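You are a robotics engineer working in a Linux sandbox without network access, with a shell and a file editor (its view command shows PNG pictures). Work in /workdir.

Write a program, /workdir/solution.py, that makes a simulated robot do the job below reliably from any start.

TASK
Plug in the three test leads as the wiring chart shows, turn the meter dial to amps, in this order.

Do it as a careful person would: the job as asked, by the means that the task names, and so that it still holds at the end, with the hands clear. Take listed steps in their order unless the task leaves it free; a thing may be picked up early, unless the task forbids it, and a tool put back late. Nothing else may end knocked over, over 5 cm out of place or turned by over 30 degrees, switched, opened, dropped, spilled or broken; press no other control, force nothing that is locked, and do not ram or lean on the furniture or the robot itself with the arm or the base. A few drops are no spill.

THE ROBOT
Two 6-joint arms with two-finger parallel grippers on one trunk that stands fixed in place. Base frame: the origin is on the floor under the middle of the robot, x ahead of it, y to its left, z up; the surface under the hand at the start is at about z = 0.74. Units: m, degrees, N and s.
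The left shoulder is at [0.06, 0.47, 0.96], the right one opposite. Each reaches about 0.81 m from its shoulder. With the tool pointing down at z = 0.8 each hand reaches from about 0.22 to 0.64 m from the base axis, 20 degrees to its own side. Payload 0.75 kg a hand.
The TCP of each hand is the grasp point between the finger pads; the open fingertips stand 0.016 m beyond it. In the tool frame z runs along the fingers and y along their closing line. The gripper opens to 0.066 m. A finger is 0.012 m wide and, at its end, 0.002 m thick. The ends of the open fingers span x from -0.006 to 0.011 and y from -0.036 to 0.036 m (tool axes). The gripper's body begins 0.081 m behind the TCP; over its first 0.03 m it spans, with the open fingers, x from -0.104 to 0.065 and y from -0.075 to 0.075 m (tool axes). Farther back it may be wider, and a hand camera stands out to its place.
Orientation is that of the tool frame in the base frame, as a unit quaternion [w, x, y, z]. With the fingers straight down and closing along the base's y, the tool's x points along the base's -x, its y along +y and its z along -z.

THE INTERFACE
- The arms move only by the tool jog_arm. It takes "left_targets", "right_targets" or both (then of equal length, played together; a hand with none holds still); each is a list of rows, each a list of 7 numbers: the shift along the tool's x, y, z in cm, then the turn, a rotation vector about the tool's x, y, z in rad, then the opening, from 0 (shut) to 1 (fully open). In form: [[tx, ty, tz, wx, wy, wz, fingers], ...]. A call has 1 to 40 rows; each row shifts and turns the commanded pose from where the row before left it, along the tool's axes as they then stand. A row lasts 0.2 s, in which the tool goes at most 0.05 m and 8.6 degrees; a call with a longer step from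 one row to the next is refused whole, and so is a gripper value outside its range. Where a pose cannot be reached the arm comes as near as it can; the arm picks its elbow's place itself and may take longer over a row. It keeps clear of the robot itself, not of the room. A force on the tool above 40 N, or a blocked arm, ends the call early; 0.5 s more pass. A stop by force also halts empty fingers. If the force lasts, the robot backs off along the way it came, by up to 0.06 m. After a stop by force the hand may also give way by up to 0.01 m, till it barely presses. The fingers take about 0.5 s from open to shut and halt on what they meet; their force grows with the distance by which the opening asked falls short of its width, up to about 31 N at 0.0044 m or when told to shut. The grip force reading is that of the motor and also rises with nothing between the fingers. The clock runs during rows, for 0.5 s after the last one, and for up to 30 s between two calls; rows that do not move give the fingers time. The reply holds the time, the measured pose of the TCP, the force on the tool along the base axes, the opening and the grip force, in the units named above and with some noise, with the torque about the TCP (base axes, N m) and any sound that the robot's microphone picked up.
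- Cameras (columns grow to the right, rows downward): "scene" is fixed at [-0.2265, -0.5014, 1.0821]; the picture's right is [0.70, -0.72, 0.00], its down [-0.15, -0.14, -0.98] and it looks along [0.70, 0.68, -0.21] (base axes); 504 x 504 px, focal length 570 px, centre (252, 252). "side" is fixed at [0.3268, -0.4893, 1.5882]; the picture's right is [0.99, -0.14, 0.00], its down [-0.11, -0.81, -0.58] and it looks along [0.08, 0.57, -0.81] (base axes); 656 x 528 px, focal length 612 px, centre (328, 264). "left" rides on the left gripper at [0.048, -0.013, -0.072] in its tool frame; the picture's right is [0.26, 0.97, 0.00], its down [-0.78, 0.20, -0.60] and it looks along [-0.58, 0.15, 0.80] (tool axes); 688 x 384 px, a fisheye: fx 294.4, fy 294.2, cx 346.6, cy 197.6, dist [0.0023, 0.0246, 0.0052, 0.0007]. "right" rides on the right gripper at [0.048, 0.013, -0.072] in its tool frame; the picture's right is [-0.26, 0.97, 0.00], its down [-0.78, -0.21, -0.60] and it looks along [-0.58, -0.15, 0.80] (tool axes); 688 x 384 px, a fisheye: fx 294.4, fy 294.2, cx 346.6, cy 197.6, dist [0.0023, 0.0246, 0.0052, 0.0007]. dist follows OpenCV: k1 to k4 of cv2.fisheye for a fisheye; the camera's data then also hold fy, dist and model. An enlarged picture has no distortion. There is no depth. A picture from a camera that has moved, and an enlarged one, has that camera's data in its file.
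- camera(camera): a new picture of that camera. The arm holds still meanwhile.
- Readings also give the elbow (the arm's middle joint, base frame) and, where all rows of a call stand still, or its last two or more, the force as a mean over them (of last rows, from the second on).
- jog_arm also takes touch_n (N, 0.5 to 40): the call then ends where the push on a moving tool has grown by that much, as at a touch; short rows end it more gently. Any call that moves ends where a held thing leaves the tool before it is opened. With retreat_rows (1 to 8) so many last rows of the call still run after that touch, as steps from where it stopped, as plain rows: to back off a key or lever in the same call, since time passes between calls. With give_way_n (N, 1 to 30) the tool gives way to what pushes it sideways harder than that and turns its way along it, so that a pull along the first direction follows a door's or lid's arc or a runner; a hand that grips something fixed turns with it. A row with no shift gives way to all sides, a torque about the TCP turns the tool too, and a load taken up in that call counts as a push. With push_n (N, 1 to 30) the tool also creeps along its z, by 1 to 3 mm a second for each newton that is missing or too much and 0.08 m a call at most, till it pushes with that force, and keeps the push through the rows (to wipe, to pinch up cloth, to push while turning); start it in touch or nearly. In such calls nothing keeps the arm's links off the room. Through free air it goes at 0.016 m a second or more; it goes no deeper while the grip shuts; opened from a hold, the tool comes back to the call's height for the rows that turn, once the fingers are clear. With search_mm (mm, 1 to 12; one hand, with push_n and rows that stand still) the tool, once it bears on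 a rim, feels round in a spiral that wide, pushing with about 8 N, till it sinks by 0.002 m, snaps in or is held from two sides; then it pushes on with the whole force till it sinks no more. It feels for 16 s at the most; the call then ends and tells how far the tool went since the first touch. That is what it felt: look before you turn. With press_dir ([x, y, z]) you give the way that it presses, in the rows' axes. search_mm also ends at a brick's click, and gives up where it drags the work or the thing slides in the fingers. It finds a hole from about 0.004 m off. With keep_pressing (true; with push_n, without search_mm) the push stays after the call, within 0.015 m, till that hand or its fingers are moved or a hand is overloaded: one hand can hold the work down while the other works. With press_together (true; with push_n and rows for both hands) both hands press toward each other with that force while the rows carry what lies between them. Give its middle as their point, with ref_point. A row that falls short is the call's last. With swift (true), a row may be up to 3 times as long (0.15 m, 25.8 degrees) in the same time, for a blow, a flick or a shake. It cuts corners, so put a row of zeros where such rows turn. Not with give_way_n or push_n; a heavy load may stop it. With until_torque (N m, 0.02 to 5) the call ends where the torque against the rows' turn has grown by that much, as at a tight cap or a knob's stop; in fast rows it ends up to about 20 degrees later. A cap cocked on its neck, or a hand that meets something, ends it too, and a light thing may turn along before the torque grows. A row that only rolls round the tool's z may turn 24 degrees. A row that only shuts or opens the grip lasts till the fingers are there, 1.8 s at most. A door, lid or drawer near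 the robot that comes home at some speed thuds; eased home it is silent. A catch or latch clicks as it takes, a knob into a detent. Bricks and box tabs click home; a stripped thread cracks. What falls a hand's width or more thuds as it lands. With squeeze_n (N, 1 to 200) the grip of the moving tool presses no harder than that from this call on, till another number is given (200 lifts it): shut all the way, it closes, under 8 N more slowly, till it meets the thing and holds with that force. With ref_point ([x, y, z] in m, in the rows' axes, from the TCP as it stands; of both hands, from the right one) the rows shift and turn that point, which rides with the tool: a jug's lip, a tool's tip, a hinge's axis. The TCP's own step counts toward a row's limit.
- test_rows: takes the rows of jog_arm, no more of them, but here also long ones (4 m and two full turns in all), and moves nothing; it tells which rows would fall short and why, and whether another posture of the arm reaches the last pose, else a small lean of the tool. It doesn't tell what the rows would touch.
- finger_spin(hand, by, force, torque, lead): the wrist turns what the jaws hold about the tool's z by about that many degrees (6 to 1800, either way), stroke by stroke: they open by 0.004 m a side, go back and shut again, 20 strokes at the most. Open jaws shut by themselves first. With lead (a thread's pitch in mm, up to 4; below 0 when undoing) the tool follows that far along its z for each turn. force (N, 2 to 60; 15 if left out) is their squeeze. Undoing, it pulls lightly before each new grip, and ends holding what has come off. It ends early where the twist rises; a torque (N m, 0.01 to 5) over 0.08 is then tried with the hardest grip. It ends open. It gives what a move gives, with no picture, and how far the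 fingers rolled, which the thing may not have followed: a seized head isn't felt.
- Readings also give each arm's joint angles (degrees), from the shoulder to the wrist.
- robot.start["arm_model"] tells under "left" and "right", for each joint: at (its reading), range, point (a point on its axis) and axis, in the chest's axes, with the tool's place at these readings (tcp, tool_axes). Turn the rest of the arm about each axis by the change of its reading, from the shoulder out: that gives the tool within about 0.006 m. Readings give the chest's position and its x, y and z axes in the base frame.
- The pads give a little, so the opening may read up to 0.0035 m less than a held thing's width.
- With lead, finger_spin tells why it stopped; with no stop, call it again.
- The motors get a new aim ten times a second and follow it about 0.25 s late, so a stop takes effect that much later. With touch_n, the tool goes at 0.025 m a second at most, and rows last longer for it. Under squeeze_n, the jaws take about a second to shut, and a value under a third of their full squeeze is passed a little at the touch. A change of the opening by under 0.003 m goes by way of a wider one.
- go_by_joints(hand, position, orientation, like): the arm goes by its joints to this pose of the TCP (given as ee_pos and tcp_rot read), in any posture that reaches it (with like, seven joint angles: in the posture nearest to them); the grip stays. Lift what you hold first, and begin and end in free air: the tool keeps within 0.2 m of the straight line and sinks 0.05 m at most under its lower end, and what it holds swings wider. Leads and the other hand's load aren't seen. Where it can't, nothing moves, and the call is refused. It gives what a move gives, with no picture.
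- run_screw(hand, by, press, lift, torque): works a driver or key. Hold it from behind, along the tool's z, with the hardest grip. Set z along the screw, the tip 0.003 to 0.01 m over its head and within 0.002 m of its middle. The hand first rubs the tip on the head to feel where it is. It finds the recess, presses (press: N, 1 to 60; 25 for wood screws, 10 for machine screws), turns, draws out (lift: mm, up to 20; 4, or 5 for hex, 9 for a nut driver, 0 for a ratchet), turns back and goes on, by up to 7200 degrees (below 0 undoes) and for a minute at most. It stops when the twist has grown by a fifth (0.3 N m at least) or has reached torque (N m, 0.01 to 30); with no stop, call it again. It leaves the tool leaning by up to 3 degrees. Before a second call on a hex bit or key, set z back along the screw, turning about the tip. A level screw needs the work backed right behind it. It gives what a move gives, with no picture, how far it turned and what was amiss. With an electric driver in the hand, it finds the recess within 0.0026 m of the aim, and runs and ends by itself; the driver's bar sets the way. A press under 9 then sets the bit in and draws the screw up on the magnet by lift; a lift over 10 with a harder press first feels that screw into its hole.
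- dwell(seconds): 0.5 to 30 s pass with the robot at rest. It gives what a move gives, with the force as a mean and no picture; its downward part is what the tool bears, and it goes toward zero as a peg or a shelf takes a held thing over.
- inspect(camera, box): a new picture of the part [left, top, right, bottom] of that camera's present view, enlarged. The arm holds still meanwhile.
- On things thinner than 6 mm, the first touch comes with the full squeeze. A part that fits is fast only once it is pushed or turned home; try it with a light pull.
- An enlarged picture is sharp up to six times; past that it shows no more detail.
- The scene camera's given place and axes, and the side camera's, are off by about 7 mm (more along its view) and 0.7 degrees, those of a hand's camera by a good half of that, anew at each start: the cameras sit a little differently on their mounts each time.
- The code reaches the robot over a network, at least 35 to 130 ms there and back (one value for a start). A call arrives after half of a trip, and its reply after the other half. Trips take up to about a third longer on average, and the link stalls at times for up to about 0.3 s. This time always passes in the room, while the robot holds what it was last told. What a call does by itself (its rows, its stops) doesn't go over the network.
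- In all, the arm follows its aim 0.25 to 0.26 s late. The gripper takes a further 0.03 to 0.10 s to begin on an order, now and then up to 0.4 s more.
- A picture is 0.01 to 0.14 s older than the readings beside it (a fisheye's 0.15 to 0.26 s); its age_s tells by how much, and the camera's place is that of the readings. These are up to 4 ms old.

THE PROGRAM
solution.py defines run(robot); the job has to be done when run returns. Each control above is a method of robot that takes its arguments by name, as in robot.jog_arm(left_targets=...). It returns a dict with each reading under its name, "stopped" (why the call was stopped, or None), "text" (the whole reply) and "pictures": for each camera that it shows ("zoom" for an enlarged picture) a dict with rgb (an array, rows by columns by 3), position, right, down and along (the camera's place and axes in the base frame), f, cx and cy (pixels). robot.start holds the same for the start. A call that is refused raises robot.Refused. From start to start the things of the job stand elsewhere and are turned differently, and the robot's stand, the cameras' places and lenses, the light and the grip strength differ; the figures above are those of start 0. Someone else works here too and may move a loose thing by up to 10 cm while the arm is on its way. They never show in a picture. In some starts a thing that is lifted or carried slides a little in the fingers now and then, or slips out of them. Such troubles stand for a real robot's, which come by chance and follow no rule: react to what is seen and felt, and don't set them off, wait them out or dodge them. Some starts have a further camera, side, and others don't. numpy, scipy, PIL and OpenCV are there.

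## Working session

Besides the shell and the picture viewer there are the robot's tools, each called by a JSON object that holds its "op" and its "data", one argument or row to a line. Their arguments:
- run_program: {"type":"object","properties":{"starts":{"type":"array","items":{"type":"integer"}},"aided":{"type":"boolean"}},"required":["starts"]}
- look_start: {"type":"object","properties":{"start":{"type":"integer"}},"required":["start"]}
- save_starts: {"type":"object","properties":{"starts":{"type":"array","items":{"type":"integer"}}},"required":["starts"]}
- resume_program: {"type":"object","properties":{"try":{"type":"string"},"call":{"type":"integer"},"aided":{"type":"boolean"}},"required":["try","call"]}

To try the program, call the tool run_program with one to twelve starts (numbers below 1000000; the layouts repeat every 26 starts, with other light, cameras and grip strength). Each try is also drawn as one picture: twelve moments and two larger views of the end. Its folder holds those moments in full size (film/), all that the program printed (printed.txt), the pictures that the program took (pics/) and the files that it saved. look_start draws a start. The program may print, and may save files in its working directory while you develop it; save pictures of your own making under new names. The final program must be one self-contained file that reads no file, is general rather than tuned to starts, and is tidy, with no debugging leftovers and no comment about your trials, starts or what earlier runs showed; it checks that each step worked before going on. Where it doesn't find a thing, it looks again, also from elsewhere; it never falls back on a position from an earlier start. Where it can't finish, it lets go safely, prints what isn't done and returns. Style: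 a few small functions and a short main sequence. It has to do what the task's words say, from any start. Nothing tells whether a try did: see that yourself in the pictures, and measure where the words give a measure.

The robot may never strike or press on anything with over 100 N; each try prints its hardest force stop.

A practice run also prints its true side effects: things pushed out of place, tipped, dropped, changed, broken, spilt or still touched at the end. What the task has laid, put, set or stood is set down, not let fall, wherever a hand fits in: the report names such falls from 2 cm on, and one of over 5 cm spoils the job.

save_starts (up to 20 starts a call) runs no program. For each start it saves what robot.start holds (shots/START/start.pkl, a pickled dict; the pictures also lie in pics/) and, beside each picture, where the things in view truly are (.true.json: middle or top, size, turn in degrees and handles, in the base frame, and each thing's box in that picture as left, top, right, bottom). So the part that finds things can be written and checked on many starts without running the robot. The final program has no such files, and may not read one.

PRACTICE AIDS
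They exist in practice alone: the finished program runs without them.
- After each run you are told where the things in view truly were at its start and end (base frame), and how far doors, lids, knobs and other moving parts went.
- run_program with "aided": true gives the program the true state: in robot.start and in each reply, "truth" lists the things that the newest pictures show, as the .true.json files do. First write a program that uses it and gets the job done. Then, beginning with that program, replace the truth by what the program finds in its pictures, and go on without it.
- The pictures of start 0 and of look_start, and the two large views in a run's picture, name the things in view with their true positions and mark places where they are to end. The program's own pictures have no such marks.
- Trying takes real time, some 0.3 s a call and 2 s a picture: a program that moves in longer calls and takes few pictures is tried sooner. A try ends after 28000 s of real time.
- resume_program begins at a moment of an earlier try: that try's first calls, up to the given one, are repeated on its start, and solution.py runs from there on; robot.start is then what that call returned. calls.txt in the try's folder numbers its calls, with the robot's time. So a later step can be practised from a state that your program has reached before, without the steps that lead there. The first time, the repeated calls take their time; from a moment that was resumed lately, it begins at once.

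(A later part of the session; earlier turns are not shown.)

```bash
cd /workdir && ls && wc -l src/* && cat src/p1_geom.py src/p2_arm.py
```

```text
dev
pics
runs
shots
solution.py
src
src_028
src_031
start0
tools
v
   46 src/dbg.py
   68 src/p1_geom.py
  187 src/p2_arm.py
  214 src/p3_vision.py
  152 src/p4_bench.py
  491 src/p5_job.py
   29 src/x1.py
   13 src/x2.py
   70 src/x3.py
   25 src/x4.py
 1295 total
"""Plug in the three test leads as the wiring chart shows, then turn the meter's dial to amps.

Lengths are in mm and angles in degrees. A pose is a 4 x 4 matrix in the base frame.
"""
import collections
import contextlib
import itertools

import cv2
import numpy as np
from numpy.linalg import inv, norm
from scipy.spatial.transform import Rotation

# ---------------------------------------------------------------- geometry


def shift(x=0.0, y=0.0, z=0.0):
    pose = np.eye(4)
    pose[:3, 3] = x, y, z
    return pose


def turn(x=0.0, y=0.0, z=0.0):
    """The pose that turns by this rotation vector."""
    pose = np.eye(4)
    pose[:3, :3] = cv2.Rodrigues(np.radians([x, y, z]))[0]
    return pose


def place(pose):
    return pose[:3, 3]


def tilted(pose, rotation):
    """The pose turned on the spot."""
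    pose = pose.copy()
    pose[:3, :3] = rotation @ pose[:3, :3]
    return pose


def raised(pose, height):
    return shift(z=max(0, height - pose[2, 3])) @ pose


def distance(first, second):
    return norm(place(first) - place(second))


def carry(pose, points):
    return np.asarray(points, float) @ pose[:3, :3].T + pose[:3, 3]


def rotation_vector(pose):
    return Rotation.from_matrix(pose[:3, :3]).as_rotvec(degrees=True)


def heading(vector):
    return np.degrees(np.arctan2(vector[1], vector[0]))


def grid(*ranges):
    return np.array(list(itertools.product(*ranges)), float)


class Trouble(Exception):
    """A step didn't work."""


# ---------------------------------------------------------------- the arms

UPPER_ARM, FOREARM, HAND, ELBOW_BEND = 305.8, 300.0, 199.8, 11.23
LONGEST_SPAN = 590.0  # from shoulder to wrist; a straighter arm takes its own friction for a load
JOINT_RANGE = np.array([[-60, -100, 20, -173, 6, -173], [120, 68.5, 175, 173, 124, 173]])
JOINT_RESERVE = np.array([5, 5, 20, 14, 10, 14])
FRICTION_LAG = np.array([[-0.15, -1.5, -0.4, -0.3, -0.3, -0.3], [0.15, 0.7, 0.4, 0.3, 0.3, 0.3]])
LAG_SPREAD = np.array([0.5, 1.4, 0.8, 0.15, 0.25, 0.15])
REVERSAL_DOUBT = np.array([0.06, 0.44, 0.16, 0.3, 0.15, 0.2])
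SOFTNESS = np.array([0.33, 0.22, 0.2, 0.35, 0.35, 0.35])  # degrees that a joint yields for each N m
FULL_OPENING = 66.0


class Arm:
    """One arm, commanded joint by joint so that each joint's friction can be allowed for."""

    def __init__(self, robot, side):
        self.robot, self.side = robot, side
        self.sign = 1 if side == "right" else -1
        self.shoulder = np.array([60.0, -470.0 * self.sign, 960.0])
        self.lag = FRICTION_LAG.copy()  # command minus joint, while it moves backwards and forwards
        self.way = np.zeros(6)  # the way in which each joint moved last
        self.sag = np.zeros(6)  # any further lag that the joints show in free air
        self.tilt = np.eye(3)  # the hand's true attitude against its reading
        self.adrift = False  # whether the arm's aim may differ from the command kept here
        self.snapped = False  # whether a plug was heard to snap home
        self.read(robot.start)
        self.command, self.opening = self.joints, self.width

    def forward(self, joints, as_read=False):
        waist, shoulder, elbow, twist, pitch, roll = joints
        pose = (shift(*self.shoulder) @ turn(z=self.sign * waist) @ turn(y=shoulder + ELBOW_BEND)
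                @ shift(z=UPPER_ARM) @ turn(y=elbow - ELBOW_BEND - 90) @ shift(x=FOREARM)
                @ turn(x=self.sign * twist) @ turn(y=pitch + 90) @ turn(z=self.sign * roll) @ shift(z=HAND))
        return pose if as_read else tilted(pose, self.tilt)

    def inverse(self, pose, longest=UPPER_ARM + FOREARM - 0.01):
        pose = tilted(pose, self.tilt.T)
        wrist = place(pose) - HAND * pose[:3, 2] - self.shoulder
        span = np.clip(norm(wrist), 50, longest)
        rise = np.degrees(np.arcsin(wrist[2] / norm(wrist)))
        upper, fore = (np.degrees(np.arccos((a * a + span * span - b * b) / (2 * a * span)))
                       for a, b in ((UPPER_ARM, FOREARM), (FOREARM, UPPER_ARM)))
        shoulder = 90 - rise - upper - ELBOW_BEND
        hand = turn(y=rise - fore) @ turn(z=-heading(wrist)) @ pose
        return np.array([self.sign * heading(wrist), shoulder, fore - rise + 90 - shoulder,
                         self.sign * heading([-hand[2, 2], hand[1, 2]]),
                         np.degrees(np.arccos(np.clip(hand[0, 2], -1, 1))),
                         self.sign * heading([-hand[0, 0], hand[0, 1]])])

    def jacobian(self, joints, held=np.eye(4)):
        """Shift and turn of a held frame for one degree of each joint."""
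        pose = self.forward(joints) @ held
        moved = [self.forward(joints + change) @ held for change in np.eye(6) * 0.01]
        spins = [(other[:3, :3] @ pose[:3, :3].T)[[2, 0, 1], [1, 2, 0]] for other in moved]
        return np.c_[[place(other) - place(pose) for other in moved], np.degrees(spins)].T / 0.01

    def slack(self, pose):
        """How far the joints stay from their limits at this pose; below zero if it is out of easy reach."""
        joints = self.inverse(pose)
        return (np.minimum(joints - JOINT_RANGE[0], JOINT_RANGE[1] - joints) - JOINT_RESERVE).min()

    def turns_short_way(self, start, goal):
        halfway = self.forward((self.inverse(start) + self.inverse(goal)) / 2)
        return halfway[:, 1] @ (start + goal)[:, 1] > 0

    def level(self, seen, true):
        """Learn the hand's tilt from a known direction; returns the correction for what was seen."""
        fix = turn(*np.degrees(np.cross(seen, true) / norm(seen) / norm(true)))
        fix = shift(*place(self.pose)) @ fix @ shift(*-place(self.pose))
        self.tilt, self.pose = fix[:3, :3] @ self.tilt, fix @ self.pose
        return fix

    def forget_tilt(self):
        self.tilt, self.pose = np.eye(3), tilted(self.pose, self.tilt.T)

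    def read(self, reply):
        attitude = Rotation.from_quat(np.roll(reply[self.side + "_tcp_rot"], -1)).as_matrix()
        self.pose = tilted(shift(*np.multiply(reply[self.side + "_ee_pos"], 1000)), self.tilt @ attitude)
        self.joints = self.inverse(self.pose)
        self.force = np.array(reply[self.side + "_wrist_force"])
        self.width = reply[self.side + "_width"] * 1000
        self.snapped |= "snap" in reply["text"]

    def play(self, commands, rest=1):
        """Send joint commands as rows, with some rows of rest after them."""
        path = [self.command]
        for command in commands:
            jump = inv(self.forward(path[-1])) @ self.forward(command)
            count = int(max(norm(place(jump)) / 42, norm(rotation_vector(jump)) / 7.5, norm(command - path[-1]) / 15)) + 1
            path += list(np.linspace(path[-1], command, count + 1)[1:])
        path = path[1:] + path[-1:] * rest
        while path:
            poses = [self.forward(joints, as_read=True) for joints in [self.command] + path[:40]]
            rows = [[*place(step) / 10, *np.radians(rotation_vector(step)), min(self.opening / FULL_OPENING, 1)]
                    for step in inv(poses[:-1]) @ poses[1:]]
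            reply = self.robot.jog_arm(**{self.side + "_targets": np.array(rows).tolist()})
            self.read(reply)
            self.command, done = path[len(rows) - 1], len(rows)
            CALLS.append((SPY[0].n, self.side, self.command.copy(), self.joints, self.way, self.force, reply[self.side + "_wrist_torque"]))  #D
            if self.opening > 0 and "left the tool" in (reply["stopped"] or ""):  # Open fingers merely brushed something.
                self.command, done = self.joints, np.argmin(norm(path[:40] - self.joints, axis=1))
            elif reply["stopped"] or "out of reach" in reply["text"]:
                self.command, self.way = self.joints, np.zeros(6)
                self.adrift |= not reply["stopped"]
                raise Trouble(f"the {self.side} arm stopped early")
            path = path[done:]

    def rebase(self):
        """Give the arm its present pose as an absolute aim, since rows only ever add to the last aim."""
        self.relax()
        pose = self.forward(self.joints, as_read=True)
        with contextlib.suppress(self.robot.Refused):
            reply = self.robot.go_by_joints(hand=self.side, position=(place(pose) / 1000).tolist(),
                                            orientation=np.roll(Rotation.from_matrix(pose[:3, :3]).as_quat(), 1).tolist())
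            self.command, self.adrift = self.joints, False
            self.read(reply)

    def grip(self, opening):
        self.opening = opening
        self.play([])

    def relax(self):
        """Stop pressing on whatever the hand touches."""
        self.way = np.zeros(6)
        self.play([self.joints + self.lag.mean(0)], rest=0)

    def lead(self):
        """By how much the commands must lead the joints to keep them moving their present way."""
        return np.where(self.way == 0, self.lag.mean(0), np.where(self.way < 0, *self.lag))

    def line(self, start, goal, step=30):
        """Joints along a straight path of the fingers, while the wrist's joints turn evenly."""
        first, last = (np.clip(self.inverse(pose, LONGEST_SPAN), *JOINT_RANGE) for pose in (start, goal))
        start, goal = place(self.forward(first)), place(self.forward(last))
        count = int(max(norm(goal - start) / step, norm(last - first) / 7)) + 2
        path = np.linspace(first, last, count)[1:]
        for joints, point in zip(path, np.linspace(start, goal, count)[1:]):
            slope = self.jacobian(joints)[:3, :3]
            for _ in range(6):
                change = 0.6 * np.linalg.solve(slope.T @ slope + 0.3 * np.eye(3), slope.T @ (point - place(self.forward(joints))))
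                if joints[2] + change[2] > min(first[2], last[2], 45) - 2:
                    joints[:3] += change
        return path

    def move(self, *goals, step=30):
        """Go through these poses in straight lines, in free air."""
        commands, before = [], self.joints
        for start, goal in zip([self.pose, *goals], goals):
            for joints in self.line(start, goal, step):
                self.way = np.where(abs(joints - before) > 0.1, np.sign(joints - before), self.way)
                commands.append(joints + self.lead())
                before = joints
        self.play(commands)
        lag = np.clip(self.command - self.joints, FRICTION_LAG - LAG_SPREAD, FRICTION_LAG + LAG_SPREAD)
        self.lag = np.where([self.way < 0, self.way > 0], lag, self.lag)
        self.tare()
        say("   lag", (self.command - self.joints).round(2).tolist(), "way", self.way.astype(int).tolist(), "miss", place(self.pose) - place(goals[-1]))  #D

    def nudge(self, held, goal, axis):
        """Bring a held frame close to the goal, most of all across the axis, reversing few joints."""
        pose = self.pose @ held
        weight = np.eye(6) * 0.5
        weight[:3, :3] = 2 * np.eye(3) - 1.3 * np.outer(axis, axis)
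        miss = weight @ np.r_[place(goal) - place(pose), rotation_vector(goal @ inv(pose))]
        slope = weight @ self.jacobian(self.joints, held)
        doubt = (REVERSAL_DOUBT * norm(slope, axis=0)) ** 2
        choices = [np.linalg.solve(part.T @ part + 0.15 * np.eye(6), part.T @ miss)
                   for part in slope * grid(*[(0, 1)] * 6)[:, None]]
        change = min(choices, key=lambda c: norm(slope @ c - miss) ** 2 + doubt @ (c * self.way < 0))
        turning = (change != 0) & (np.sign(change) != self.way)
        lead = self.lead()
        self.way = np.where(turning, np.sign(change), self.way)
        self.play([self.command + self.lead() - lead + change], rest=0)

    def tare(self):
        self.sag = self.command - self.lead() - self.joints

    def strain(self, held):
        """How far the commanded place of a held frame lies beyond where it has got to."""
        return place(self.forward(self.command - self.lead() - self.sag) @ held) - place(self.pose @ held)

    def press(self, held, goal, force):
        """Keep a held frame at the goal, bearing with this force along its x axis."""
        torques = np.degrees(self.jacobian(self.joints, held)[:3].T @ goal[:3, 0]) * force / 1000
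        self.play([self.inverse(goal @ inv(held)) + self.lead() + self.sag + SOFTNESS * torques], rest=0)
```

```bash
cd /workdir && cat src/p3_vision.py
```

```text
# ---------------------------------------------------------------- what the things look like

GREEN, ORANGE, BRASS, WHITE = (75, 130, 100), (190, 90, 25), (170, 135, 60), (205, 200, 190)
GREY, LIGHT, DARK, BLUE = (62, 62, 64), (140, 145, 130), (35, 34, 32), (75, 90, 105)
COLOURS = {"black": (40, 40, 40), "yellow": (190, 155, 30), "red": (165, 40, 38)}
SOCKETS = {"supply": {"-": (-30, 38), "GND": (0, 38), "+": (30, 38)},
           "jig": {"-": (-20, -42), "+": (20, -42)},
           "meter": {"A": (-26, -68), "COM": (0, -68), "V": (26, -68)}}
CIRCLE = np.array([turn(z=angle)[:3, 0] for angle in range(0, 360, 10)])
BALL = np.vstack([carry(turn(x=angle), CIRCLE[::3]) for angle in range(0, 180, 30)])


def patch(colour, left, right, bottom, top, heights=(0,)):
    return [(colour, grid((left, right), (bottom, top), heights))]


def disc(colour, x, y, radius, z=0):
    return [(colour, CIRCLE * radius + (x, y, z))]


def cross(colour, x, y):
    return patch(colour, x - 3.8, x + 3.8, y - 0.8, y + 0.8) + patch(colour, x - 0.8, x + 0.8, y - 3.8, y + 3.8)


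def sockets(device, colours, line):
    return [part for centre, colour in zip(SOCKETS[device].values(), colours)
            for paint, radius in ((line, 8.55), (colour, 8.15), (line, 3.25), (DARK, 2.7))
            for part in disc(paint, *centre, radius)]


def cone(*rings):
    return np.vstack([carry(shift(x) @ turn(y=90), CIRCLE * radius) for x, radius in rings])


def rounded(corners, radius):
    return (corners[:, None] + BALL * radius).reshape(-1, 3)


# A look is the colour behind a thing, the part of its x-y plane that is compared, and its convex parts.
Look = collections.namedtuple("Look", "ground window parts")
FACES = {
    "supply": Look(GREEN, (-54, 54, 0, 138),
                   patch(LIGHT, -50.5, 50.5, 2, 135) + patch(DARK, -43.7, 43.7, 76, 117)
                   + patch(BLUE, -42.5, 42.5, 123.5, 129.5) + disc(DARK, -24, 63.7, 6.2) + disc(DARK, 24, 63.7, 6.2)
                   + patch(DARK, -33.5, -26.6, 22.5, 25.7) + cross(DARK, 30, 21.8)
                   + sockets("supply", (DARK, (35, 110, 50), COLOURS["red"]), (100, 105, 100))),
    "jig": Look(GREEN, (-52, 52, -58, 62),
                patch(GREY, -47.5, 47.5, -59, 59, (0, -30)) + patch((20, 80, 30), -31, 31, -8, 37, (2,))
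                + patch(LIGHT, -28, -1, 10, 33, (4,)) + patch(BRASS, -42, 42, -5, 3, (4, 8))
                + patch(LIGHT, -37, 37, 49, 55.4) + patch(WHITE, -40.7, -33.8, -40.8, -37.5) + cross(WHITE, 36.9, -41.4)
                + sockets("jig", (DARK, COLOURS["red"]), LIGHT)),
    "meter": Look(GREEN, (-50, 50, -90, 92),
                  patch(ORANGE, -47, 47, -91, 91, (-4, -36)) + patch(GREY, -41, 41, -85, 85)
                  + patch(LIGHT, -32.8, 32.8, 39.1, 71.3) + patch(LIGHT, -32.5, -1, 74.8, 81)
                  + sockets("meter", (COLOURS["red"], DARK, COLOURS["red"]), LIGHT)),
}
PIN = (165, 150, 125), cone((15, 1.9), (28.8, 1.9), (30.6, 1), (31, 0.3))
PLUGS = {name: Look(GREEN, (-37, 38, -13, 13),
                    [PIN, (colour, cone((-45, 1.8), (-27, 1.8))), (colour, cone((-27.3, 2.8), (-15, 4.5))),
                     (colour, rounded(grid((-13, 13), (-4, 4), (-4, 4)), 2))])
         for name, colour in COLOURS.items()}
DIAL = Look(DARK, (-19, 19, -12, 12), patch(WHITE, 5, 18, -1.5, 1.5))
SOCKET_ROWS = {"supply": (-46, 46, 14, 74), "jig": (-46, 46, -56, -28), "meter": (-46, 46, -89, -56)}


def fingertips(opening):
    """The look of the fingers, from the middle between their ends."""
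    half = opening / 2
    finger = np.vstack([grid((-5, 5), (half, half + 1.5), [0]), grid((-15, 15), (half, half + 11.5), [-40])])
    return Look(GREEN, (-20, 12, -half - 14, half + 14), [(DARK, finger), (DARK, finger * (1, -1, 1))])


# ---------------------------------------------------------------- seeing


def blur(image, sigma):
    return cv2.GaussianBlur(image, (0, 0), sigma)


def tones(rgb):
    """Brightness and two hues, on a scale on which shadows and colour casts are mere offsets."""
    return cv2.transform(np.log(np.float32(rgb) + 6), np.float32([[0.17, 0.17, 0.17], [1, -1, 0], [0, 0.6, -0.6]]))


def colour_masks(rgb):
    _, redness, yellowness = cv2.split(tones(rgb))
    return {"black": (abs(redness) < 0.18) & (yellowness < 0.15), "yellow": (abs(redness - 0.15) < 0.25) & (yellowness > 0.22),
            "red": (redness > 0.35) & (yellowness < 0.22)}


def hues(rgb):
    """Colour without brightness, in which a shiny thing shows only by its outline."""
    return cv2.transform(np.float32(rgb), np.float32([[0, 0, 0], [1, -1, 0], [0, 0.5, -0.5]]) / 150)


def texture(tone):
    """A picture's edges, all brought to the same contrast."""
    band = blur(tone, 1.0) - blur(tone, 3.5)
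    return band / np.sqrt(blur(np.einsum("ijk,ijk->ij", band, band), 5) + 0.03 ** 2)[..., None]


class View:
    """An enlarged picture, in which things are found by comparing it with drawings of them."""

    def __init__(self, picture, palette=tones):
        self.palette = palette
        self.rgb = np.ascontiguousarray(picture["rgb"])
        self.pose = shift(*np.multiply(picture["position"], 1000))
        self.pose[:3, :3] = np.transpose([picture[axis] for axis in ("right", "down", "along")])
        self.lens = np.array([[picture["f"], 0, picture["cx"]], [0, picture["f"], picture["cy"]], [0, 0, 1]])
        self.whole = np.ones(self.rgb.shape[:2], np.uint8)
        self.softened = [self.rgb] + [blur(self.rgb, 0.8 * 2 ** level) for level in range(4)]

    def unwarp(self, pose, window, cell):
        """What is seen in a window of the pose's x-y plane, and which cells are in the picture."""
        left, right, bottom, top = window
        seen = inv(self.pose) @ pose
        warp = self.lens @ seen[:3, [0, 1, 3]] @ [[cell, 0, left], [0, cell, bottom], [0, 0, 1]]
        level = int(np.clip(np.log2(cell * self.lens[0, 0] / norm(place(seen))) - 0.3, 0, 4))
        size = int((right - left) / cell), int((top - bottom) / cell)
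        flags = cv2.WARP_INVERSE_MAP | cv2.INTER_LINEAR
        image = cv2.warpPerspective(self.softened[level], warp, size, flags=flags, borderMode=cv2.BORDER_REPLICATE)
        inside = cv2.warpPerspective(self.whole, warp, size, flags=flags)
        return image, cv2.erode(inside, np.ones((5, 5), np.uint8))

    def flatten(self, pose, window, cell):
        image, inside = self.unwarp(pose, window, cell)
        return texture(self.palette(image)) * inside[..., None], inside

    def draw(self, look, pose, cell):
        """The texture that flatten would give if the thing stood at this pose."""
        left, right, bottom, top = look.window
        size = int((right - left) / cell), int((top - bottom) / cell)
        eye = place(inv(pose) @ self.pose)
        image = np.full((size[1] * 6, size[0] * 6, 3), look.ground, np.uint8)
        for colour, points in look.parts:
            flat = eye[:2] + (points - eye)[:, :2] * eye[2] / (eye[2] - points[:, 2:])
            corners = ((flat - (left, bottom)) / cell * 6 + 2.5) * 16
            cv2.fillConvexPoly(image, cv2.convexHull(np.int32(corners)), colour, shift=4)
        return texture(self.palette(cv2.resize(image, size, interpolation=cv2.INTER_AREA)))

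    def search(self, look, guesses, reach, cell, count=1):
        """The best few places for the thing, with each guess slid about in its own x-y plane."""
        hits, steps = [], int(reach / cell)
        window = np.add(look.window, np.array([-1, 1, -1, 1]) * steps * cell)
        for guess in guesses:
            drawing = self.draw(look, guess, cell)
            match = cv2.matchTemplate(self.flatten(guess, window, cell)[0], drawing, cv2.TM_CCORR) / norm(drawing) ** 2
            for _ in range(count):
                _, score, _, spot = cv2.minMaxLoc(match)
                hits.append((score, guess @ shift(*(np.array(spot) - steps) * cell)))
                cv2.circle(match, spot, 12, -1, -1)
        best = []
        for score, pose in sorted(hits, key=lambda hit: -hit[0]):
            if len(best) < count and all(distance(pose, other) > 20 for other in best):
                best.append(pose)
        return best

    def align(self, look, guess, cells, doubt=(20, 20, 20, 5, 5, 10)):
        """Refine a pose from coarse cells to fine ones; returns how well it fits (up to 1) and the pose."""
        pose, stiffness = guess, 3 / np.square(doubt)
        for cell in cells:
            for step in range(9):
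                if step % 3 == 0:
                    drawing = self.draw(look, pose, cell)
                    energy = np.einsum("ijk,ijk->ij", drawing, drawing)
                    rows, columns = np.nonzero(blur(energy, 1.5) > 0.1)
                    points = np.c_[columns * cell + look.window[0], rows * cell + look.window[2], 0 * rows]
                    rays = points - place(inv(pose) @ self.pose)
                    along_y, along_x = (slope[rows, columns] / cell for slope in np.gradient(drawing, axis=(0, 1)))
                    along_z = -(along_x * rays[:, :1] + along_y * rays[:, 1:2]) / rays[:, 2:]
                    slides = np.stack([along_x, along_y, along_z], -1)
                    slopes = np.concatenate([slides, np.radians(np.cross(points[:, None], slides))], -1).reshape(-1, 6)
                image, inside = self.flatten(pose, look.window, cell)
                both, own = (blur(np.einsum("ijk,ijk->ij", image, other), 3) for other in (drawing, image))
                likeness = np.clip(both / np.sqrt((own + 0.05) * (blur(energy, 3) + 0.05)), 0, 1)
                weighted = slopes.T * np.repeat((likeness ** 4 * inside)[rows, columns], 3)
                drift = inv(guess) @ pose
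                pull = stiffness * np.r_[place(drift), rotation_vector(drift)]
                change = np.linalg.solve(weighted @ slopes + np.diag(stiffness),
                                         weighted @ (drawing - image)[rows, columns].ravel() - pull)
                pose = pose @ shift(*change[:3]) @ turn(*change[3:])
        return (likeness * energy).sum() / (energy * (0.5 + 0.5 * inside)).sum(), pose

    def ground(self, height):
        """Where the middle of the picture meets this height."""
        ray = self.pose[:3, :3] @ inv(self.lens) @ [self.rgb.shape[1] / 2, self.rgb.shape[0] / 2, 1]
        return place(self.pose) + ray * (height - self.pose[2, 3]) / ray[2]

    def apart(self, first, second):
        """How far one pose lies beside the line of sight to another."""
        rays = [place(pose) - place(self.pose) for pose in (first, second)]
        return norm(np.cross(*rays)) / norm(rays[1])

    def colour(self, pose):
        """The name of the colour that a plug at this pose has."""
        pixels = carry(inv(self.pose) @ pose, grid(range(-10, 11, 2), (-2, 0, 2), [5])) @ self.lens.T
        columns, rows = np.int32(np.clip(pixels[:, :2] / pixels[:, 2:], 0, np.subtract(self.rgb.shape[1::-1], 1))).T
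        masks = colour_masks([self.softened[1][rows, columns]])
        return max(masks, key=lambda name: masks[name].sum())

    def covered(self, pose):
        """The share of a plug's surroundings at this pose in which the green mat doesn't show."""
        image, inside = self.unwarp(pose, (-40, 36, -22, 22), 2)
        return 1 - np.mean((tones(image)[..., 1] < -0.2) * inside)

    def spots(self, colour, plane, reach):
        """The middles of those patches of this colour in a plane that have about the size of a plug."""
        image, inside = self.unwarp(plane, (-reach, reach, -reach, reach), 1)
        thick = cv2.distanceTransform(colour_masks(image)[colour] * inside, cv2.DIST_L2, 5) > 4
        _, _, sizes, middles = cv2.connectedComponentsWithStats(np.uint8(thick))
        return [plane @ shift(*middle - reach) for size, middle in zip(sizes[:, -1], middles) if 40 < size < 500]
```

```bash
cd /workdir && cat src/p4_bench.py
```

```text
# ---------------------------------------------------------------- the bench, and how to reach things on it

TABLE = 740.0
UP = np.array([0.0, 0.0, 1.0])
BODIES = {"supply": ((-52, 0, -180), (52, 140, 0)), "jig": ((-48, -60, -30), (48, 60, 2)),
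          "meter": ((-47, -91, -36), (47, 91, 2))}
STAND = ((-500, -420, 0), (180, 420, 835))
DIAL_TOP = shift(0, -12, 17)
PIN_TIP, PIN_LENGTH = shift(31), 16
HAND_POINTS = np.vstack(
    [grid((-x, x), (-y, y), [z]) for x, y, z in ((6, 11, 14), (11, 16, 0), (16, 20, -15), (21, 27, -30), (28, 37, -52))]
    + [grid((-20, 5, 30), range(-75, 76, 15), (-78, -103)), grid((40, 64), (-26, -9, 9, 26), (-73, -100)),
       grid((-108, -75, -45), (-21, 21), (-98, -130)), grid((-35, 35), (-35, 35), (-150, -200, -240))])
HAND_MARGINS = 0.06 * norm(HAND_POINTS - (0, 0, 14), axis=1)

Plug = collections.namedtuple("Plug", "score colour pose")
Hold = collections.namedtuple("Hold", "lean side yaw", defaults=(0, 0))


def grasp(lean, side=0, yaw=0, pitch=0):
    """The tool's pose on a plug whose pin points along x, with the fingertips down on the table.

    The tool leans over the cable, so that its camera sees the pin. A plug with a pitch rests on its pin's tip.
    """
    depth = max(0, 0.65 * pitch - 4) / np.cos(np.radians(lean - pitch)) - 10 - abs(lean - pitch) / 12
    return shift(-5 - pitch / 8) @ turn(z=yaw) @ turn(x=side) @ turn(y=-lean) @ turn(x=180) @ shift(z=depth)


def pitch_of(plug):
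    return np.degrees(np.arcsin(-plug[2, 0]))


def unrolled(plug):
    return shift(*place(plug)) @ turn(z=heading(plug[:, 0])) @ turn(y=pitch_of(plug))


def squared(hold):
    """The yaw that is left of a hold once the jaws have turned the plug square to themselves."""
    return 180 * round(hold.yaw / 180)


def above(tool, height):
    """The tool drawn back from a lying plug, which stays in sight between the fingers."""
    back = np.array([max(tool[2, 0], 0.15), 0, tool[2, 2]])
    return tool @ shift(*back * height / norm(back))


def facing(mouth, pin):
    """The tool drawn back from a socket, so that its camera sees the socket beyond the pin."""
    return mouth @ inv(pin) @ shift(*place(pin) - (44, 0, 85))


class Bench:
    """Where the devices and the loose plugs were last seen, and which sockets are filled."""

    def __init__(self):
        self.faces, self.plugs, self.filled = {}, [], set()
        self.unseen = set(FACES)  # the devices that have to be looked for
        self.tried = collections.Counter()  # the arms and holds tried since the last plug went in
        self.fumbles = 0  # the grips that have failed in a row
        self.view = None  # the last look at the table

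    def socket(self, device, name, bearing=0):
        """The frame of a socket's mouth, with x into the hole and z towards the hand."""
        return self.faces[device] @ shift(*SOCKETS[device][name]) @ turn(z=bearing) @ turn(y=90)

    def clearance(self, tool):
        boxes = [(np.eye(4), STAND)] + [(face, BODIES[device]) for device, face in self.faces.items()]
        boxes += [(self.socket(*socket), ((-65, -2, -2), (0, 2, 2))) for socket in self.filled]
        gaps = [np.where(HAND_POINTS[:, 2] < -60, carry(tool, HAND_POINTS)[:, 2] - TABLE, np.inf)]
        for pose, (low, high) in boxes:
            points = carry(inv(pose) @ tool, HAND_POINTS)
            outside = np.maximum(low - points, points - high)
            gaps.append(norm(np.maximum(outside, 0), axis=1) + np.minimum(outside.max(1), 0) - HAND_MARGINS)
        return np.min(gaps)

    def ease(self, arm, tool, *approach):
        """Above zero if the arm can work at this pose, and the higher the more room it has."""
        slack, wrist_bend = arm.slack(tool), arm.inverse(tool)[4]
        return slack if slack < 0 else min(15, 2 * slack, wrist_bend / 2 - 7, *map(self.clearance, (tool, *approach)))

    def picks(self, arms, plug, leans, sides, yaws):
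        """The arms and holds that can take a plug, each with its merit."""
        for arm, hold in itertools.product(arms, map(Hold._make, grid(leans, sides, yaws))):
            tool = plug @ grasp(*hold)
            ease = self.ease(arm, tool, above(tool, 40), above(tool, 80))
            stale = sum(count for (side, other), count in self.tried.items()
                        if side == arm.side and norm(np.subtract(other, hold)) < 12)
            if ease > 0:
                yield ease - 0.6 * abs(hold.side) - 0.25 * abs(hold.yaw - squared(hold)) - 6 * stale, arm, hold

    def best_bearing(self, arm, socket, hold):
        """From which side of a socket the hand works best; returns the merit and the bearing."""
        middle, span = (90, 30) if socket[0] == "supply" else (-90, 50)
        options = [(-np.inf, middle)]
        for offset in range(-span, span + 1, 10):
            mouth, pin = self.socket(*socket, middle + offset), inv(hold) @ PIN_TIP
            ease = min(self.ease(arm, mouth @ shift(PIN_LENGTH) @ inv(pin)), self.ease(arm, facing(mouth, pin)) + 5)
            if ease > 0:
                options.append((ease - 5 * abs(offset) / span, middle + offset))
        return max(options)

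    def good_enough(self, arms, socket):
        """The merit that a way of plugging in needs; it falls with each try."""
        best = max(self.best_bearing(arm, socket, grasp(40))[0] for arm in arms)
        return min(5, best - 3) - 2 * sum(self.tried.values())

    def plan_plugging(self, arms, plug, socket):
        """An arm and a hold with which the plug can be both picked up and pushed in, if there are any."""
        options, needed = [], self.good_enough(arms, socket)
        for arm, lean in itertools.product(arms, (40, 33, 26)):
            merit = self.best_bearing(arm, socket, grasp(lean))[0]
            if merit > needed:
                options += [(merit + 0.6 * lean + ease, arm, hold)
                            for ease, _, hold in self.picks([arm], plug, [lean], range(-14, 15, 7), range(-24, 25, 12))]
        return max(options, key=lambda option: option[0])[1:] if options else None

    def free_spots(self, plug, anchor, view):
        """Poses for a plug on the table with their costs: best where the mat is bare and the lead can swing round flat."""
        front = min(self.socket(device, name)[0, 3] for device in SOCKETS for name in SOCKETS[device])
        right, left = self.faces["meter"][1, 3] - 90, self.faces["supply"][1, 3] + 100
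        spots = []
        for x, y, swing in grid(np.arange(265, max(front - 60, 330), 25), np.arange(right, left, 25), range(-180, 180, 15)):
            spot = shift(x, y, TABLE + 6) @ turn(z=heading(plug[:, 0]) + swing)
            from_pivot = place(shift(150) @ inv(plug) @ spot)[:2]
            slack = np.interp(from_pivot[0], (50, 150), (1, 0.3))
            buckling = slack * abs(swing - heading(from_pivot)) / 5 + max(0, 110 - norm(from_pivot)) / 4
            if anchor is None or 110 < distance(spot, anchor) < 340:
                clutter = min(15, 200 * view.covered(spot)) if view else 0
                spots.append((abs(distance(spot, plug) - 50) / 25 + buckling + clutter, spot))
        return sorted(spots, key=lambda spot: spot[0])

    def plan_shifting(self, arms, plug, socket, anchor, view=None):
        """An arm, a hold and the tool's pose for laying a plug where it can be taken up properly."""
        able = [arm for arm in arms if self.best_bearing(arm, socket, grasp(40))[0] > self.good_enough(arms, socket)]
        handy = list(itertools.islice(((cost, spot) for cost, spot in self.free_spots(plug, anchor, view)
                                       if any(arm.slack(spot @ grasp(40)) > 8 and self.clearance(spot @ grasp(40)) > 20
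                                              for arm in able)), 150))
        picks = [*self.picks(arms, plug, range(-26, 41, 11), range(-20, 21, 10), range(-30, 31, 15)),
                 *self.picks(arms, plug, range(-26, 20, 11), range(-20, 21, 10), range(150, 211, 15))]
        options = []
        for merit, arm, hold in sorted(picks, key=lambda pick: -pick[0])[:40]:
            for cost, spot in handy:
                tool = spot @ grasp(hold.lean, 0, squared(hold))
                if self.ease(arm, tool) > 4 and arm.turns_short_way(plug @ grasp(*hold), tool):
                    options.append((merit - cost, arm, hold, tool))
                    break
        if not options:
            raise Trouble("a plug lies out of reach")
        return max(options, key=lambda option: option[0])[1:]
```

```bash
cd /workdir && sed -n 1,330p src/p5_job.py
```

```text
# ---------------------------------------------------------------- looking and getting about

WIDE, CLOSE = [186, 0, 506, 320], [216, 50, 476, 310]
FINGERTIPS = shift(2.5, 0, 16)
INSIDE = 8  # a pin that is deeper than this has found the hole
FLAT = (20, 20, 20, 0.5, 0.5, 20)
LIKELY = {"black": 0.53, "yellow": 0.57, "red": 0.62}


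class Hand(Arm):
    """An arm with its camera, at work on the bench."""

    def __init__(self, robot, side, bench):
        super().__init__(robot, side)
        self.bench, self.other = bench, None
        self.rest_pose = shift(260, -400 * self.sign, 1050) @ turn(y=180)
        self.mount, self.mount_score = None, 0.45
        self.load = None  # the plug in the fingers, as it lay, and the tool's pose as it was taken

    def see(self, box, palette=tones):
        view = View(self.robot.inspect(camera=self.side, box=box)["pictures"]["zoom"], palette)
        if self.mount_score < 0.7 and self.width > 40:
            self.find_mount(view)
        if self.mount is not None:
            view.pose = self.pose @ self.mount
        note(pose=view.pose, tool=self.pose)  #D
        return view

    def find_mount(self, view):
        """Work out where the camera truly sits, from where it sees the fingertips."""
        look = fingertips(self.width)
        guesses = [self.pose @ FINGERTIPS @ shift(-0.55 * z, 0, z) for z in range(-12, 13, 4)]
        score, tips = view.align(look, view.search(look, guesses, 14, 0.8)[0], (0.8, 0.3), (20, 20, 20, 0.05, 0.05, 0.5))
        say("mount", self.side, round(score, 2), place(inv(self.pose @ FINGERTIPS) @ tips))  #D
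        if score > self.mount_score:
            self.mount, self.mount_score = FINGERTIPS @ inv(tips) @ view.pose, score

    def travel(self, goal, *onward):
        """Go to the goal, high enough to clear what stands on the way, with the other arm out of it."""
        if goal is not self.rest_pose:
            self.other.park()
        for height in max(self.pose[2, 3], goal[2, 3]) + np.arange(0, 200, 30):
            stops = [raised(self.pose, height), raised(goal, height)]
            if height > 990 or all(self.bench.clearance(self.forward(joints)) > 25 for joints in self.line(*stops)):
                break
        self.move(*[stop for stop, end in zip(stops, (self.pose, goal)) if distance(stop, end) > 1], goal, *onward)

    def park(self):
        if distance(self.pose, self.rest_pose) > 30:
            self.travel(self.rest_pose)

    def look_at(self, point, slant=0):
        """Look down at a point of the bench, and note the devices and the loose plugs that show."""
        self.forget_tilt()
        self.opening = FULL_OPENING
        target = shift(*point[:2], TABLE + 20) @ turn(z=0.7 * heading(point[:2] - self.shoulder[:2]))
        poses = [target @ turn(y=195 - tilt) @ shift(78, 20 * self.sign, -230)
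                 for tilt in sorted(range(0, 66, 5), key=lambda tilt: abs(tilt - slant))]
        self.travel(max(poses, key=lambda pose: min(0, self.slack(pose), pose[0, 3] - 190)))
        view = self.see(WIDE)
        faces = sorted(((*find_face(view, device), device) for device in FACES), key=lambda found: -found[0])
        say("   faces", [(d, round(sc, 2)) for sc, _, d in faces])  #D
        faces = {device: pose for score, pose, device in faces if score > (0.4 if device in self.bench.unseen else 0.5)}
        self.bench.unseen -= set(faces)
        fix = next((self.level(upright(device, pose), UP) for device, pose in faces.items()), np.eye(4))
        view.pose, self.bench.view = fix @ view.pose, view
        self.bench.faces.update({device: standing(device, fix @ pose) for device, pose in faces.items()})
        seated = [self.bench.socket(*socket) @ shift(-15) for socket in self.bench.filled]
        plugs = [plug for plug in find_plugs(view) if all(view.apart(plug.pose, pose) > 15 for pose in seated)]
        self.bench.plugs = plugs + [old for old in self.bench.plugs if not any(
            new.colour == old.colour and distance(new.pose, old.pose) < 60 for new in plugs)]
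        self.forget_tilt()
        say("LOOK", self.side, point[:2], {d: brief(self.bench.faces[d]) for d in faces}, [f"{p.colour} {p.score:.2f} {brief(p.pose)}" for p in plugs])  #D
        return plugs


def upright(device, face):
    return face[:3, 1 if device == "supply" else 2]


def standing(device, face):
    """The nearest pose in which the device stands flat on the table."""
    pose = shift(*place(face)[:2], TABLE) @ turn(z=heading(face[:, 0]))
    return pose @ (turn(x=90) if device == "supply" else shift(z=-BODIES[device][0][2]))


def find_face(view, device):
    if device == "supply":
        guesses = [shift(*view.ground(TABLE + 70)) @ turn(z=yaw) @ turn(x=90) @ shift(0, -70, depth)
                   for yaw in range(-150, -29, 15) for depth in range(-160, 161, 40)]
    else:
        guesses = [shift(*view.ground(TABLE - BODIES[device][0][2])) @ turn(z=yaw) for yaw in range(-160, -19, 5)]
    return view.align(FACES[device], view.search(FACES[device], guesses, 180, 3)[0], (3, 1.5, 0.8), (20, 20, 20, 10, 10, 10))


def find_plugs(view):
    table = shift(*view.ground(TABLE + 6))
    reach, yaws = 0.7 * distance(view.pose, table), np.array([turn(z=yaw) for yaw in range(0, 360, 12)])
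    fits, plugs = [], []
    for colour, look in PLUGS.items():
        guesses = view.search(look, table @ yaws, reach, 2, count=5)
        guesses += [view.search(look, spot @ yaws, 10, 2)[0] for spot in view.spots(colour, table, reach)]
        fits += [(*view.align(look, guess @ turn(z=flip), (1.5, 0.8), FLAT), colour)
                 for guess in guesses if view.colour(guess) == colour for flip in (0, 180)]
    for score, pose, colour in sorted(fits, key=lambda fit: -fit[0]):
        if score > LIKELY[colour] - 0.08 and all(view.apart(pose, plug.pose) > 9 for plug in plugs):
            plugs.append(Plug(score - LIKELY[colour], colour, pose))
    return plugs


def nearest(hands, point):
    return min(hands, key=lambda hand: norm(hand.shoulder[:2] - point[:2]))


def find_devices(hands, bench):
    """Look for each unseen device where it last stood, and then along the back of the bench."""
    for device, face in list(bench.faces.items()):
        if device in bench.unseen:
            nearest(hands, place(face)).look_at(place(face), 25)
    for slant, x, y in grid((25, 40), (540, 620, 460), (190, 20, -170, -300, -60, 320)):
        if not bench.unseen:
            return
        nearest(hands, (x, y)).look_at(np.array([x, y]), int(slant))
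    raise Trouble("a device wasn't found")


def find_plug(hands, bench, colour, side):
    """Look for a lead's loose plug where one was seen, then on this side of the bench (1 is left), then all over."""
    places = np.vstack([grid([370], (190, 60, 320, -60, -190, -320)), grid([490, 270], (200, 350, 50, -90, -230, -370))])
    for slant, needed in ((10, 0), (0, -0.04), (35, -0.08)):
        hints = [place(plug.pose) for plug in bench.plugs if plug.colour == colour and plug.score > needed - 0.04]
        for point in [*sorted(hints, key=lambda at: -side * at[1]), *places * (1, side)]:
            plugs = nearest(hands, point).look_at(point, slant)
            found = [plug for plug in plugs if plug.colour == colour and plug.score > needed]
            if found:
                return max(found, key=lambda plug: side * plug.pose[1, 3])
    raise Trouble(f"no loose {colour} plug was found")


# ---------------------------------------------------------------- handling plugs


def sight_plug(hand, colour, guess, reach, pitches):
    """Find a lying plug from close by, trying these pitches too, since its lead may hold its tail up."""
    view, look, cells = hand.see(CLOSE), PLUGS[colour], (1.2, 0.6, 0.3)
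    guesses = [tilted(guess, turn(z=yaw)[:3, :3]) for yaw in range(-20, 21, 10)]
    fits = [view.align(look, view.search(look, guesses, reach, 1.2)[0], cells, FLAT)]
    for pitch in pitches:
        score, pose = view.align(look, fits[0][1] @ turn(y=pitch - pitch_of(guess)), cells, (20, 20, 20, 0.5, 15, 20))
        if 8 < pitch_of(pose) < 50:
            fits.append((score - 0.04, pose))
    score, pose = max(fits, key=lambda fit: fit[0])
    say("sight", colour, round(score, 2), brief(pose), place(inv(guess) @ pose), rotation_vector(inv(guess) @ pose))  #D
    if pitch_of(pose) > 5: say("PITCH", round(pitch_of(pose)), [round(f[0], 2) for f in fits])  #D
    note(plug=pose, colour=colour)  #D
    if score < LIKELY[colour] - 0.2 or view.colour(pose) != colour:
        raise Trouble(f"the {colour} plug isn't where it was seen")
    return unrolled(pose)


def straddle(hand, plug, hold, pitches=()):
    """Set the fingertips down on either side of a lying plug; returns its pitch."""
    def tool(pose):
        return pose @ grasp(*hold, pitch_of(pose))

    hand.bench.tried[hand.side, tuple(hold)] += 1
    hand.opening = 56
    height = next((h for h in range(100, 160, 15) if hand.bench.clearance(above(tool(plug.pose), h)) > 20), 160)
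    hand.travel(above(tool(plug.pose), height))
    first, start = sight_plug(hand, plug.colour, plug.pose, 30, pitches), place(hand.pose)
    hand.opening = 36
    hand.move(above(tool(first), height - 15), above(tool(first), 30))
    pose = sight_plug(hand, plug.colour, first, 14, pitches)
    if pitch_of(pose) > 5:
        hand.move(above(tool(pose), 28))
        pose = sight_plug(hand, plug.colour, pose, 14, ())
    else:
        way = place(hand.pose) - start
        pose[:3, 3] = place(hand.level(place(first) - place(pose) + way, way) @ pose)
    say("tilt", rotation_vector(hand.tilt))  #D
    hand.opening = 22 + 0.35 * abs(hold.yaw - squared(hold))
    hand.move(above(tool(pose), 14), step=10)
    touch_down(hand, tool(pose))
    hand.load = plug._replace(pose=pose), hand.pose
    return pitch_of(pose)


def lift(hand, plug):
    hand.bench.fumbles += 1
    hand.grip(0)
    hand.move(above(hand.pose, 18), step=10)
    say("width", hand.width)  #D
    check_grip(hand)
    hand.bench.fumbles = 0
    hand.bench.plugs = [other for other in hand.bench.plugs if other.colour != plug.colour or distance(other.pose, plug.pose) > 40]


def pick_up(hand, plug, hold):
    """Take a lying plug deep between the fingers; returns its pose in the tool's frame."""
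    pitch = straddle(hand, plug, hold, (20, 40))
    hand.grip(15 + 0.15 * abs(hold.yaw))  # The fingers slip off whatever lies beside the plug, and can then reach the table.
    touch_down(hand, hand.pose)
    lean = heading([-hand.pose[2, 2], hand.pose[2, 0]]) + pitch
    lift(hand, plug)
    held = sight_held(hand, plug.colour, inv(grasp(lean, pitch=pitch)) @ shift(z=1.6 - abs(hold.side) / 12))
    hand.move(above(hand.pose, 70))
    hand.forget_tilt()
    return held


def shift_plug(hand, plug, hold, tool):
    """Take a plug by its top, above any lead that lies beside it, and lay it down with the tool at this pose."""
    straddle(hand, plug, hold)
    hand.move(shift(z=3.5) @ hand.pose)
    lift(hand, plug)
    hand.forget_tilt()
    lay_down(hand, tool)


def advance(hand, held, frame, step, free):
    """Step a held frame along this frame's x axis until it meets something; up to `free` that is unlikely."""
    axis, drag = frame[:3, 0], 9
    depth = depth_in(hand, held, frame)
    for _ in range(12):
        hand.nudge(held, frame @ shift(depth + step), axis)
        trace("step", hand, held, frame)  #D
        before, depth = depth, depth_in(hand, held, frame)
        if -hand.force @ axis > drag + 6 or hand.strain(held) @ axis > (3.5 if depth > free else 6):
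            return
        drag = np.clip(-hand.force @ axis, 3, drag)
        if before + 0.7 * step < depth < free:
            hand.tare()


def touch_down(hand, tool):
    """Lower the hand to this pose, and on until it bears lightly on what is under it."""
    frame = shift(*place(tool @ FINGERTIPS)) @ turn(y=90)
    tips = inv(tool) @ frame
    advance(hand, tips, frame, 3.8, -5)
    hand.press(tips, hand.pose @ tips, 2)
    trace("down", hand, tips, frame)  #D


def sight_held(hand, colour, held):
    """The pose of the plug in the fingers, from the outline of its front against the mat."""
    view, look = hand.see(CLOSE, hues), PLUGS[colour]._replace(window=(8, 36, -10, 10))
    score, pose = view.align(look, view.search(look, [hand.pose @ held], 9, 0.3)[0], (0.3, 0.15), (10, 10, 0.01, 0.01, 0.01, 0.3))
    say("in hand", round(score, 2), place(inv(hand.pose @ held) @ pose), rotation_vector(inv(hand.pose @ held) @ pose)[2].round(1), "free z", place(inv(pose) @ view.align(look, pose, (.3, .15), (10, 10, 10, .01, .01, 1))[1])[2].round(1))  #D
    note(plug=pose, colour=colour)  #D
    return inv(hand.pose) @ pose if score > 0.25 else held


def check_grip(hand):
    if not 9 < hand.width < 13.5:
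        raise Trouble("the plug isn't in the fingers")


def lay_down(hand, tool):
    plug, taken = hand.load
    hand.travel(above(tool, 55), above(tool, 24))
    touch_down(hand, tool)
    hand.relax()
    hand.grip(24)
    hand.load = None
    hand.bench.plugs.append(plug._replace(pose=tool @ inv(taken) @ plug.pose))
    hand.move(above(hand.pose, 90))


def sight_socket(hand, socket, bearing, reach):
    """Find the socket from close by, level the hand by its device, and return the frame of its mouth."""
    device, bench = socket[0], hand.bench
    view, look, face = hand.see(WIDE), FACES[device]._replace(window=SOCKET_ROWS[device]), bench.faces[device]
    row = shift(y=SOCKETS[device][socket[1]][1])
    guesses = [face @ row @ shift(z=z) @ turn(z=yaw) @ inv(row) for yaw, z in grid((-6, 0, 6), range(-18, 19, 6))
               if max(abs(yaw), abs(z)) < reach / 2]
    score, face = view.align(look, view.search(look, guesses, reach, 1.2)[0], (1.2, 0.6, 0.3))
    if score < 0.35: say("LOW socket", score)  #D
    if score < 0.35:
        raise Trouble(f"the {device} isn't where it was seen")
    note(face=face, socket=socket)  #D
    old = bench.socket(*socket, bearing)  #D
    bench.faces[device] = hand.level(upright(device, face), UP) @ face
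    say("socket", round(score, 2), "moved", place(inv(old) @ bench.socket(*socket, bearing)), "tilt", rotation_vector(hand.tilt))  #D
    return bench.socket(*socket, bearing)


def depth_in(hand, pin, mouth):
    return place(inv(mouth) @ hand.pose @ pin)[0]


def push_home(hand, pin, mouth):
    """Push harder and harder, at last with a wiggle, until the pin snaps home; give up if it stands on the face."""
    start, depths = inv(mouth) @ hand.pose @ pin, {}
    for stroke, force in enumerate(range(3, 24, 2)):
        depth = depths[force] = depth_in(hand, pin, mouth)
        if hand.snapped or depth > PIN_LENGTH + 10 or (force > 11 and depth < np.clip(depths[7] + 1.2, 4, INSIDE)):
            break
        wiggle = turn(*2.5 * np.roll(CIRCLE[9 * stroke % 36], 1))
        attitude = wiggle if force > 13 else np.eye(4) if depth > INSIDE else start
        hand.press(pin, mouth @ tilted(shift(depth, *start[1:3, 3]), attitude[:3, :3]), force)
        trace(f"push {force}", hand, pin, mouth)  #D
    hand.press(pin, hand.pose @ pin, 7 if hand.snapped else 1.5)


def as_felt(hand, pin, mouth):
    """A picture leaves open how far off the pin's tip is; the depth at which it met the face tells."""
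    eye, tip = (place(inv(mouth) @ hand.pose @ frame) for frame in (hand.mount, pin))
    say("touch", tip)  #D
    return shift(*(place(pin) - place(hand.mount)) * np.interp(tip[0], (-4, 0, 1, 4), (-4, 0, 0, 3)) / (eye[0] - tip[0])) @ pin


def feed(hand, pin, socket, bearing):
    """Set the pin into the socket and push it home; if it lands on the face, lift it and aim a little differently."""
    for aim in ((0, 0.3), (0, 0.8), (0, -1.2), (0.8, 2), (-1, 0), (1, -2)):
        mouth = hand.bench.socket(*socket, bearing) @ shift(0, *aim)
        hand.move(mouth @ shift(-20) @ inv(pin), mouth @ shift(-11) @ inv(pin), step=10)
        hand.nudge(pin, mouth @ shift(-7), mouth[:3, 0])
        hand.tare()
        check_grip(hand)
        mouth = sight_socket(hand, socket, bearing, 8)
        note(pin=pin)  #D
        advance(hand, pin, mouth @ shift(0, *aim), 2.5, -3.5)
        push_home(hand, pin, mouth)
        if hand.snapped or depth_in(hand, pin, mouth) > INSIDE:
            break
        pin = as_felt(hand, pin, mouth)
    for _ in range(3):
        if not hand.snapped and depth_in(hand, pin, mouth) > INSIDE:
            say("REGRIP")  #D
            hand.grip(15)  # It sticks askew; a new grip lets it line up with the hole.
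```

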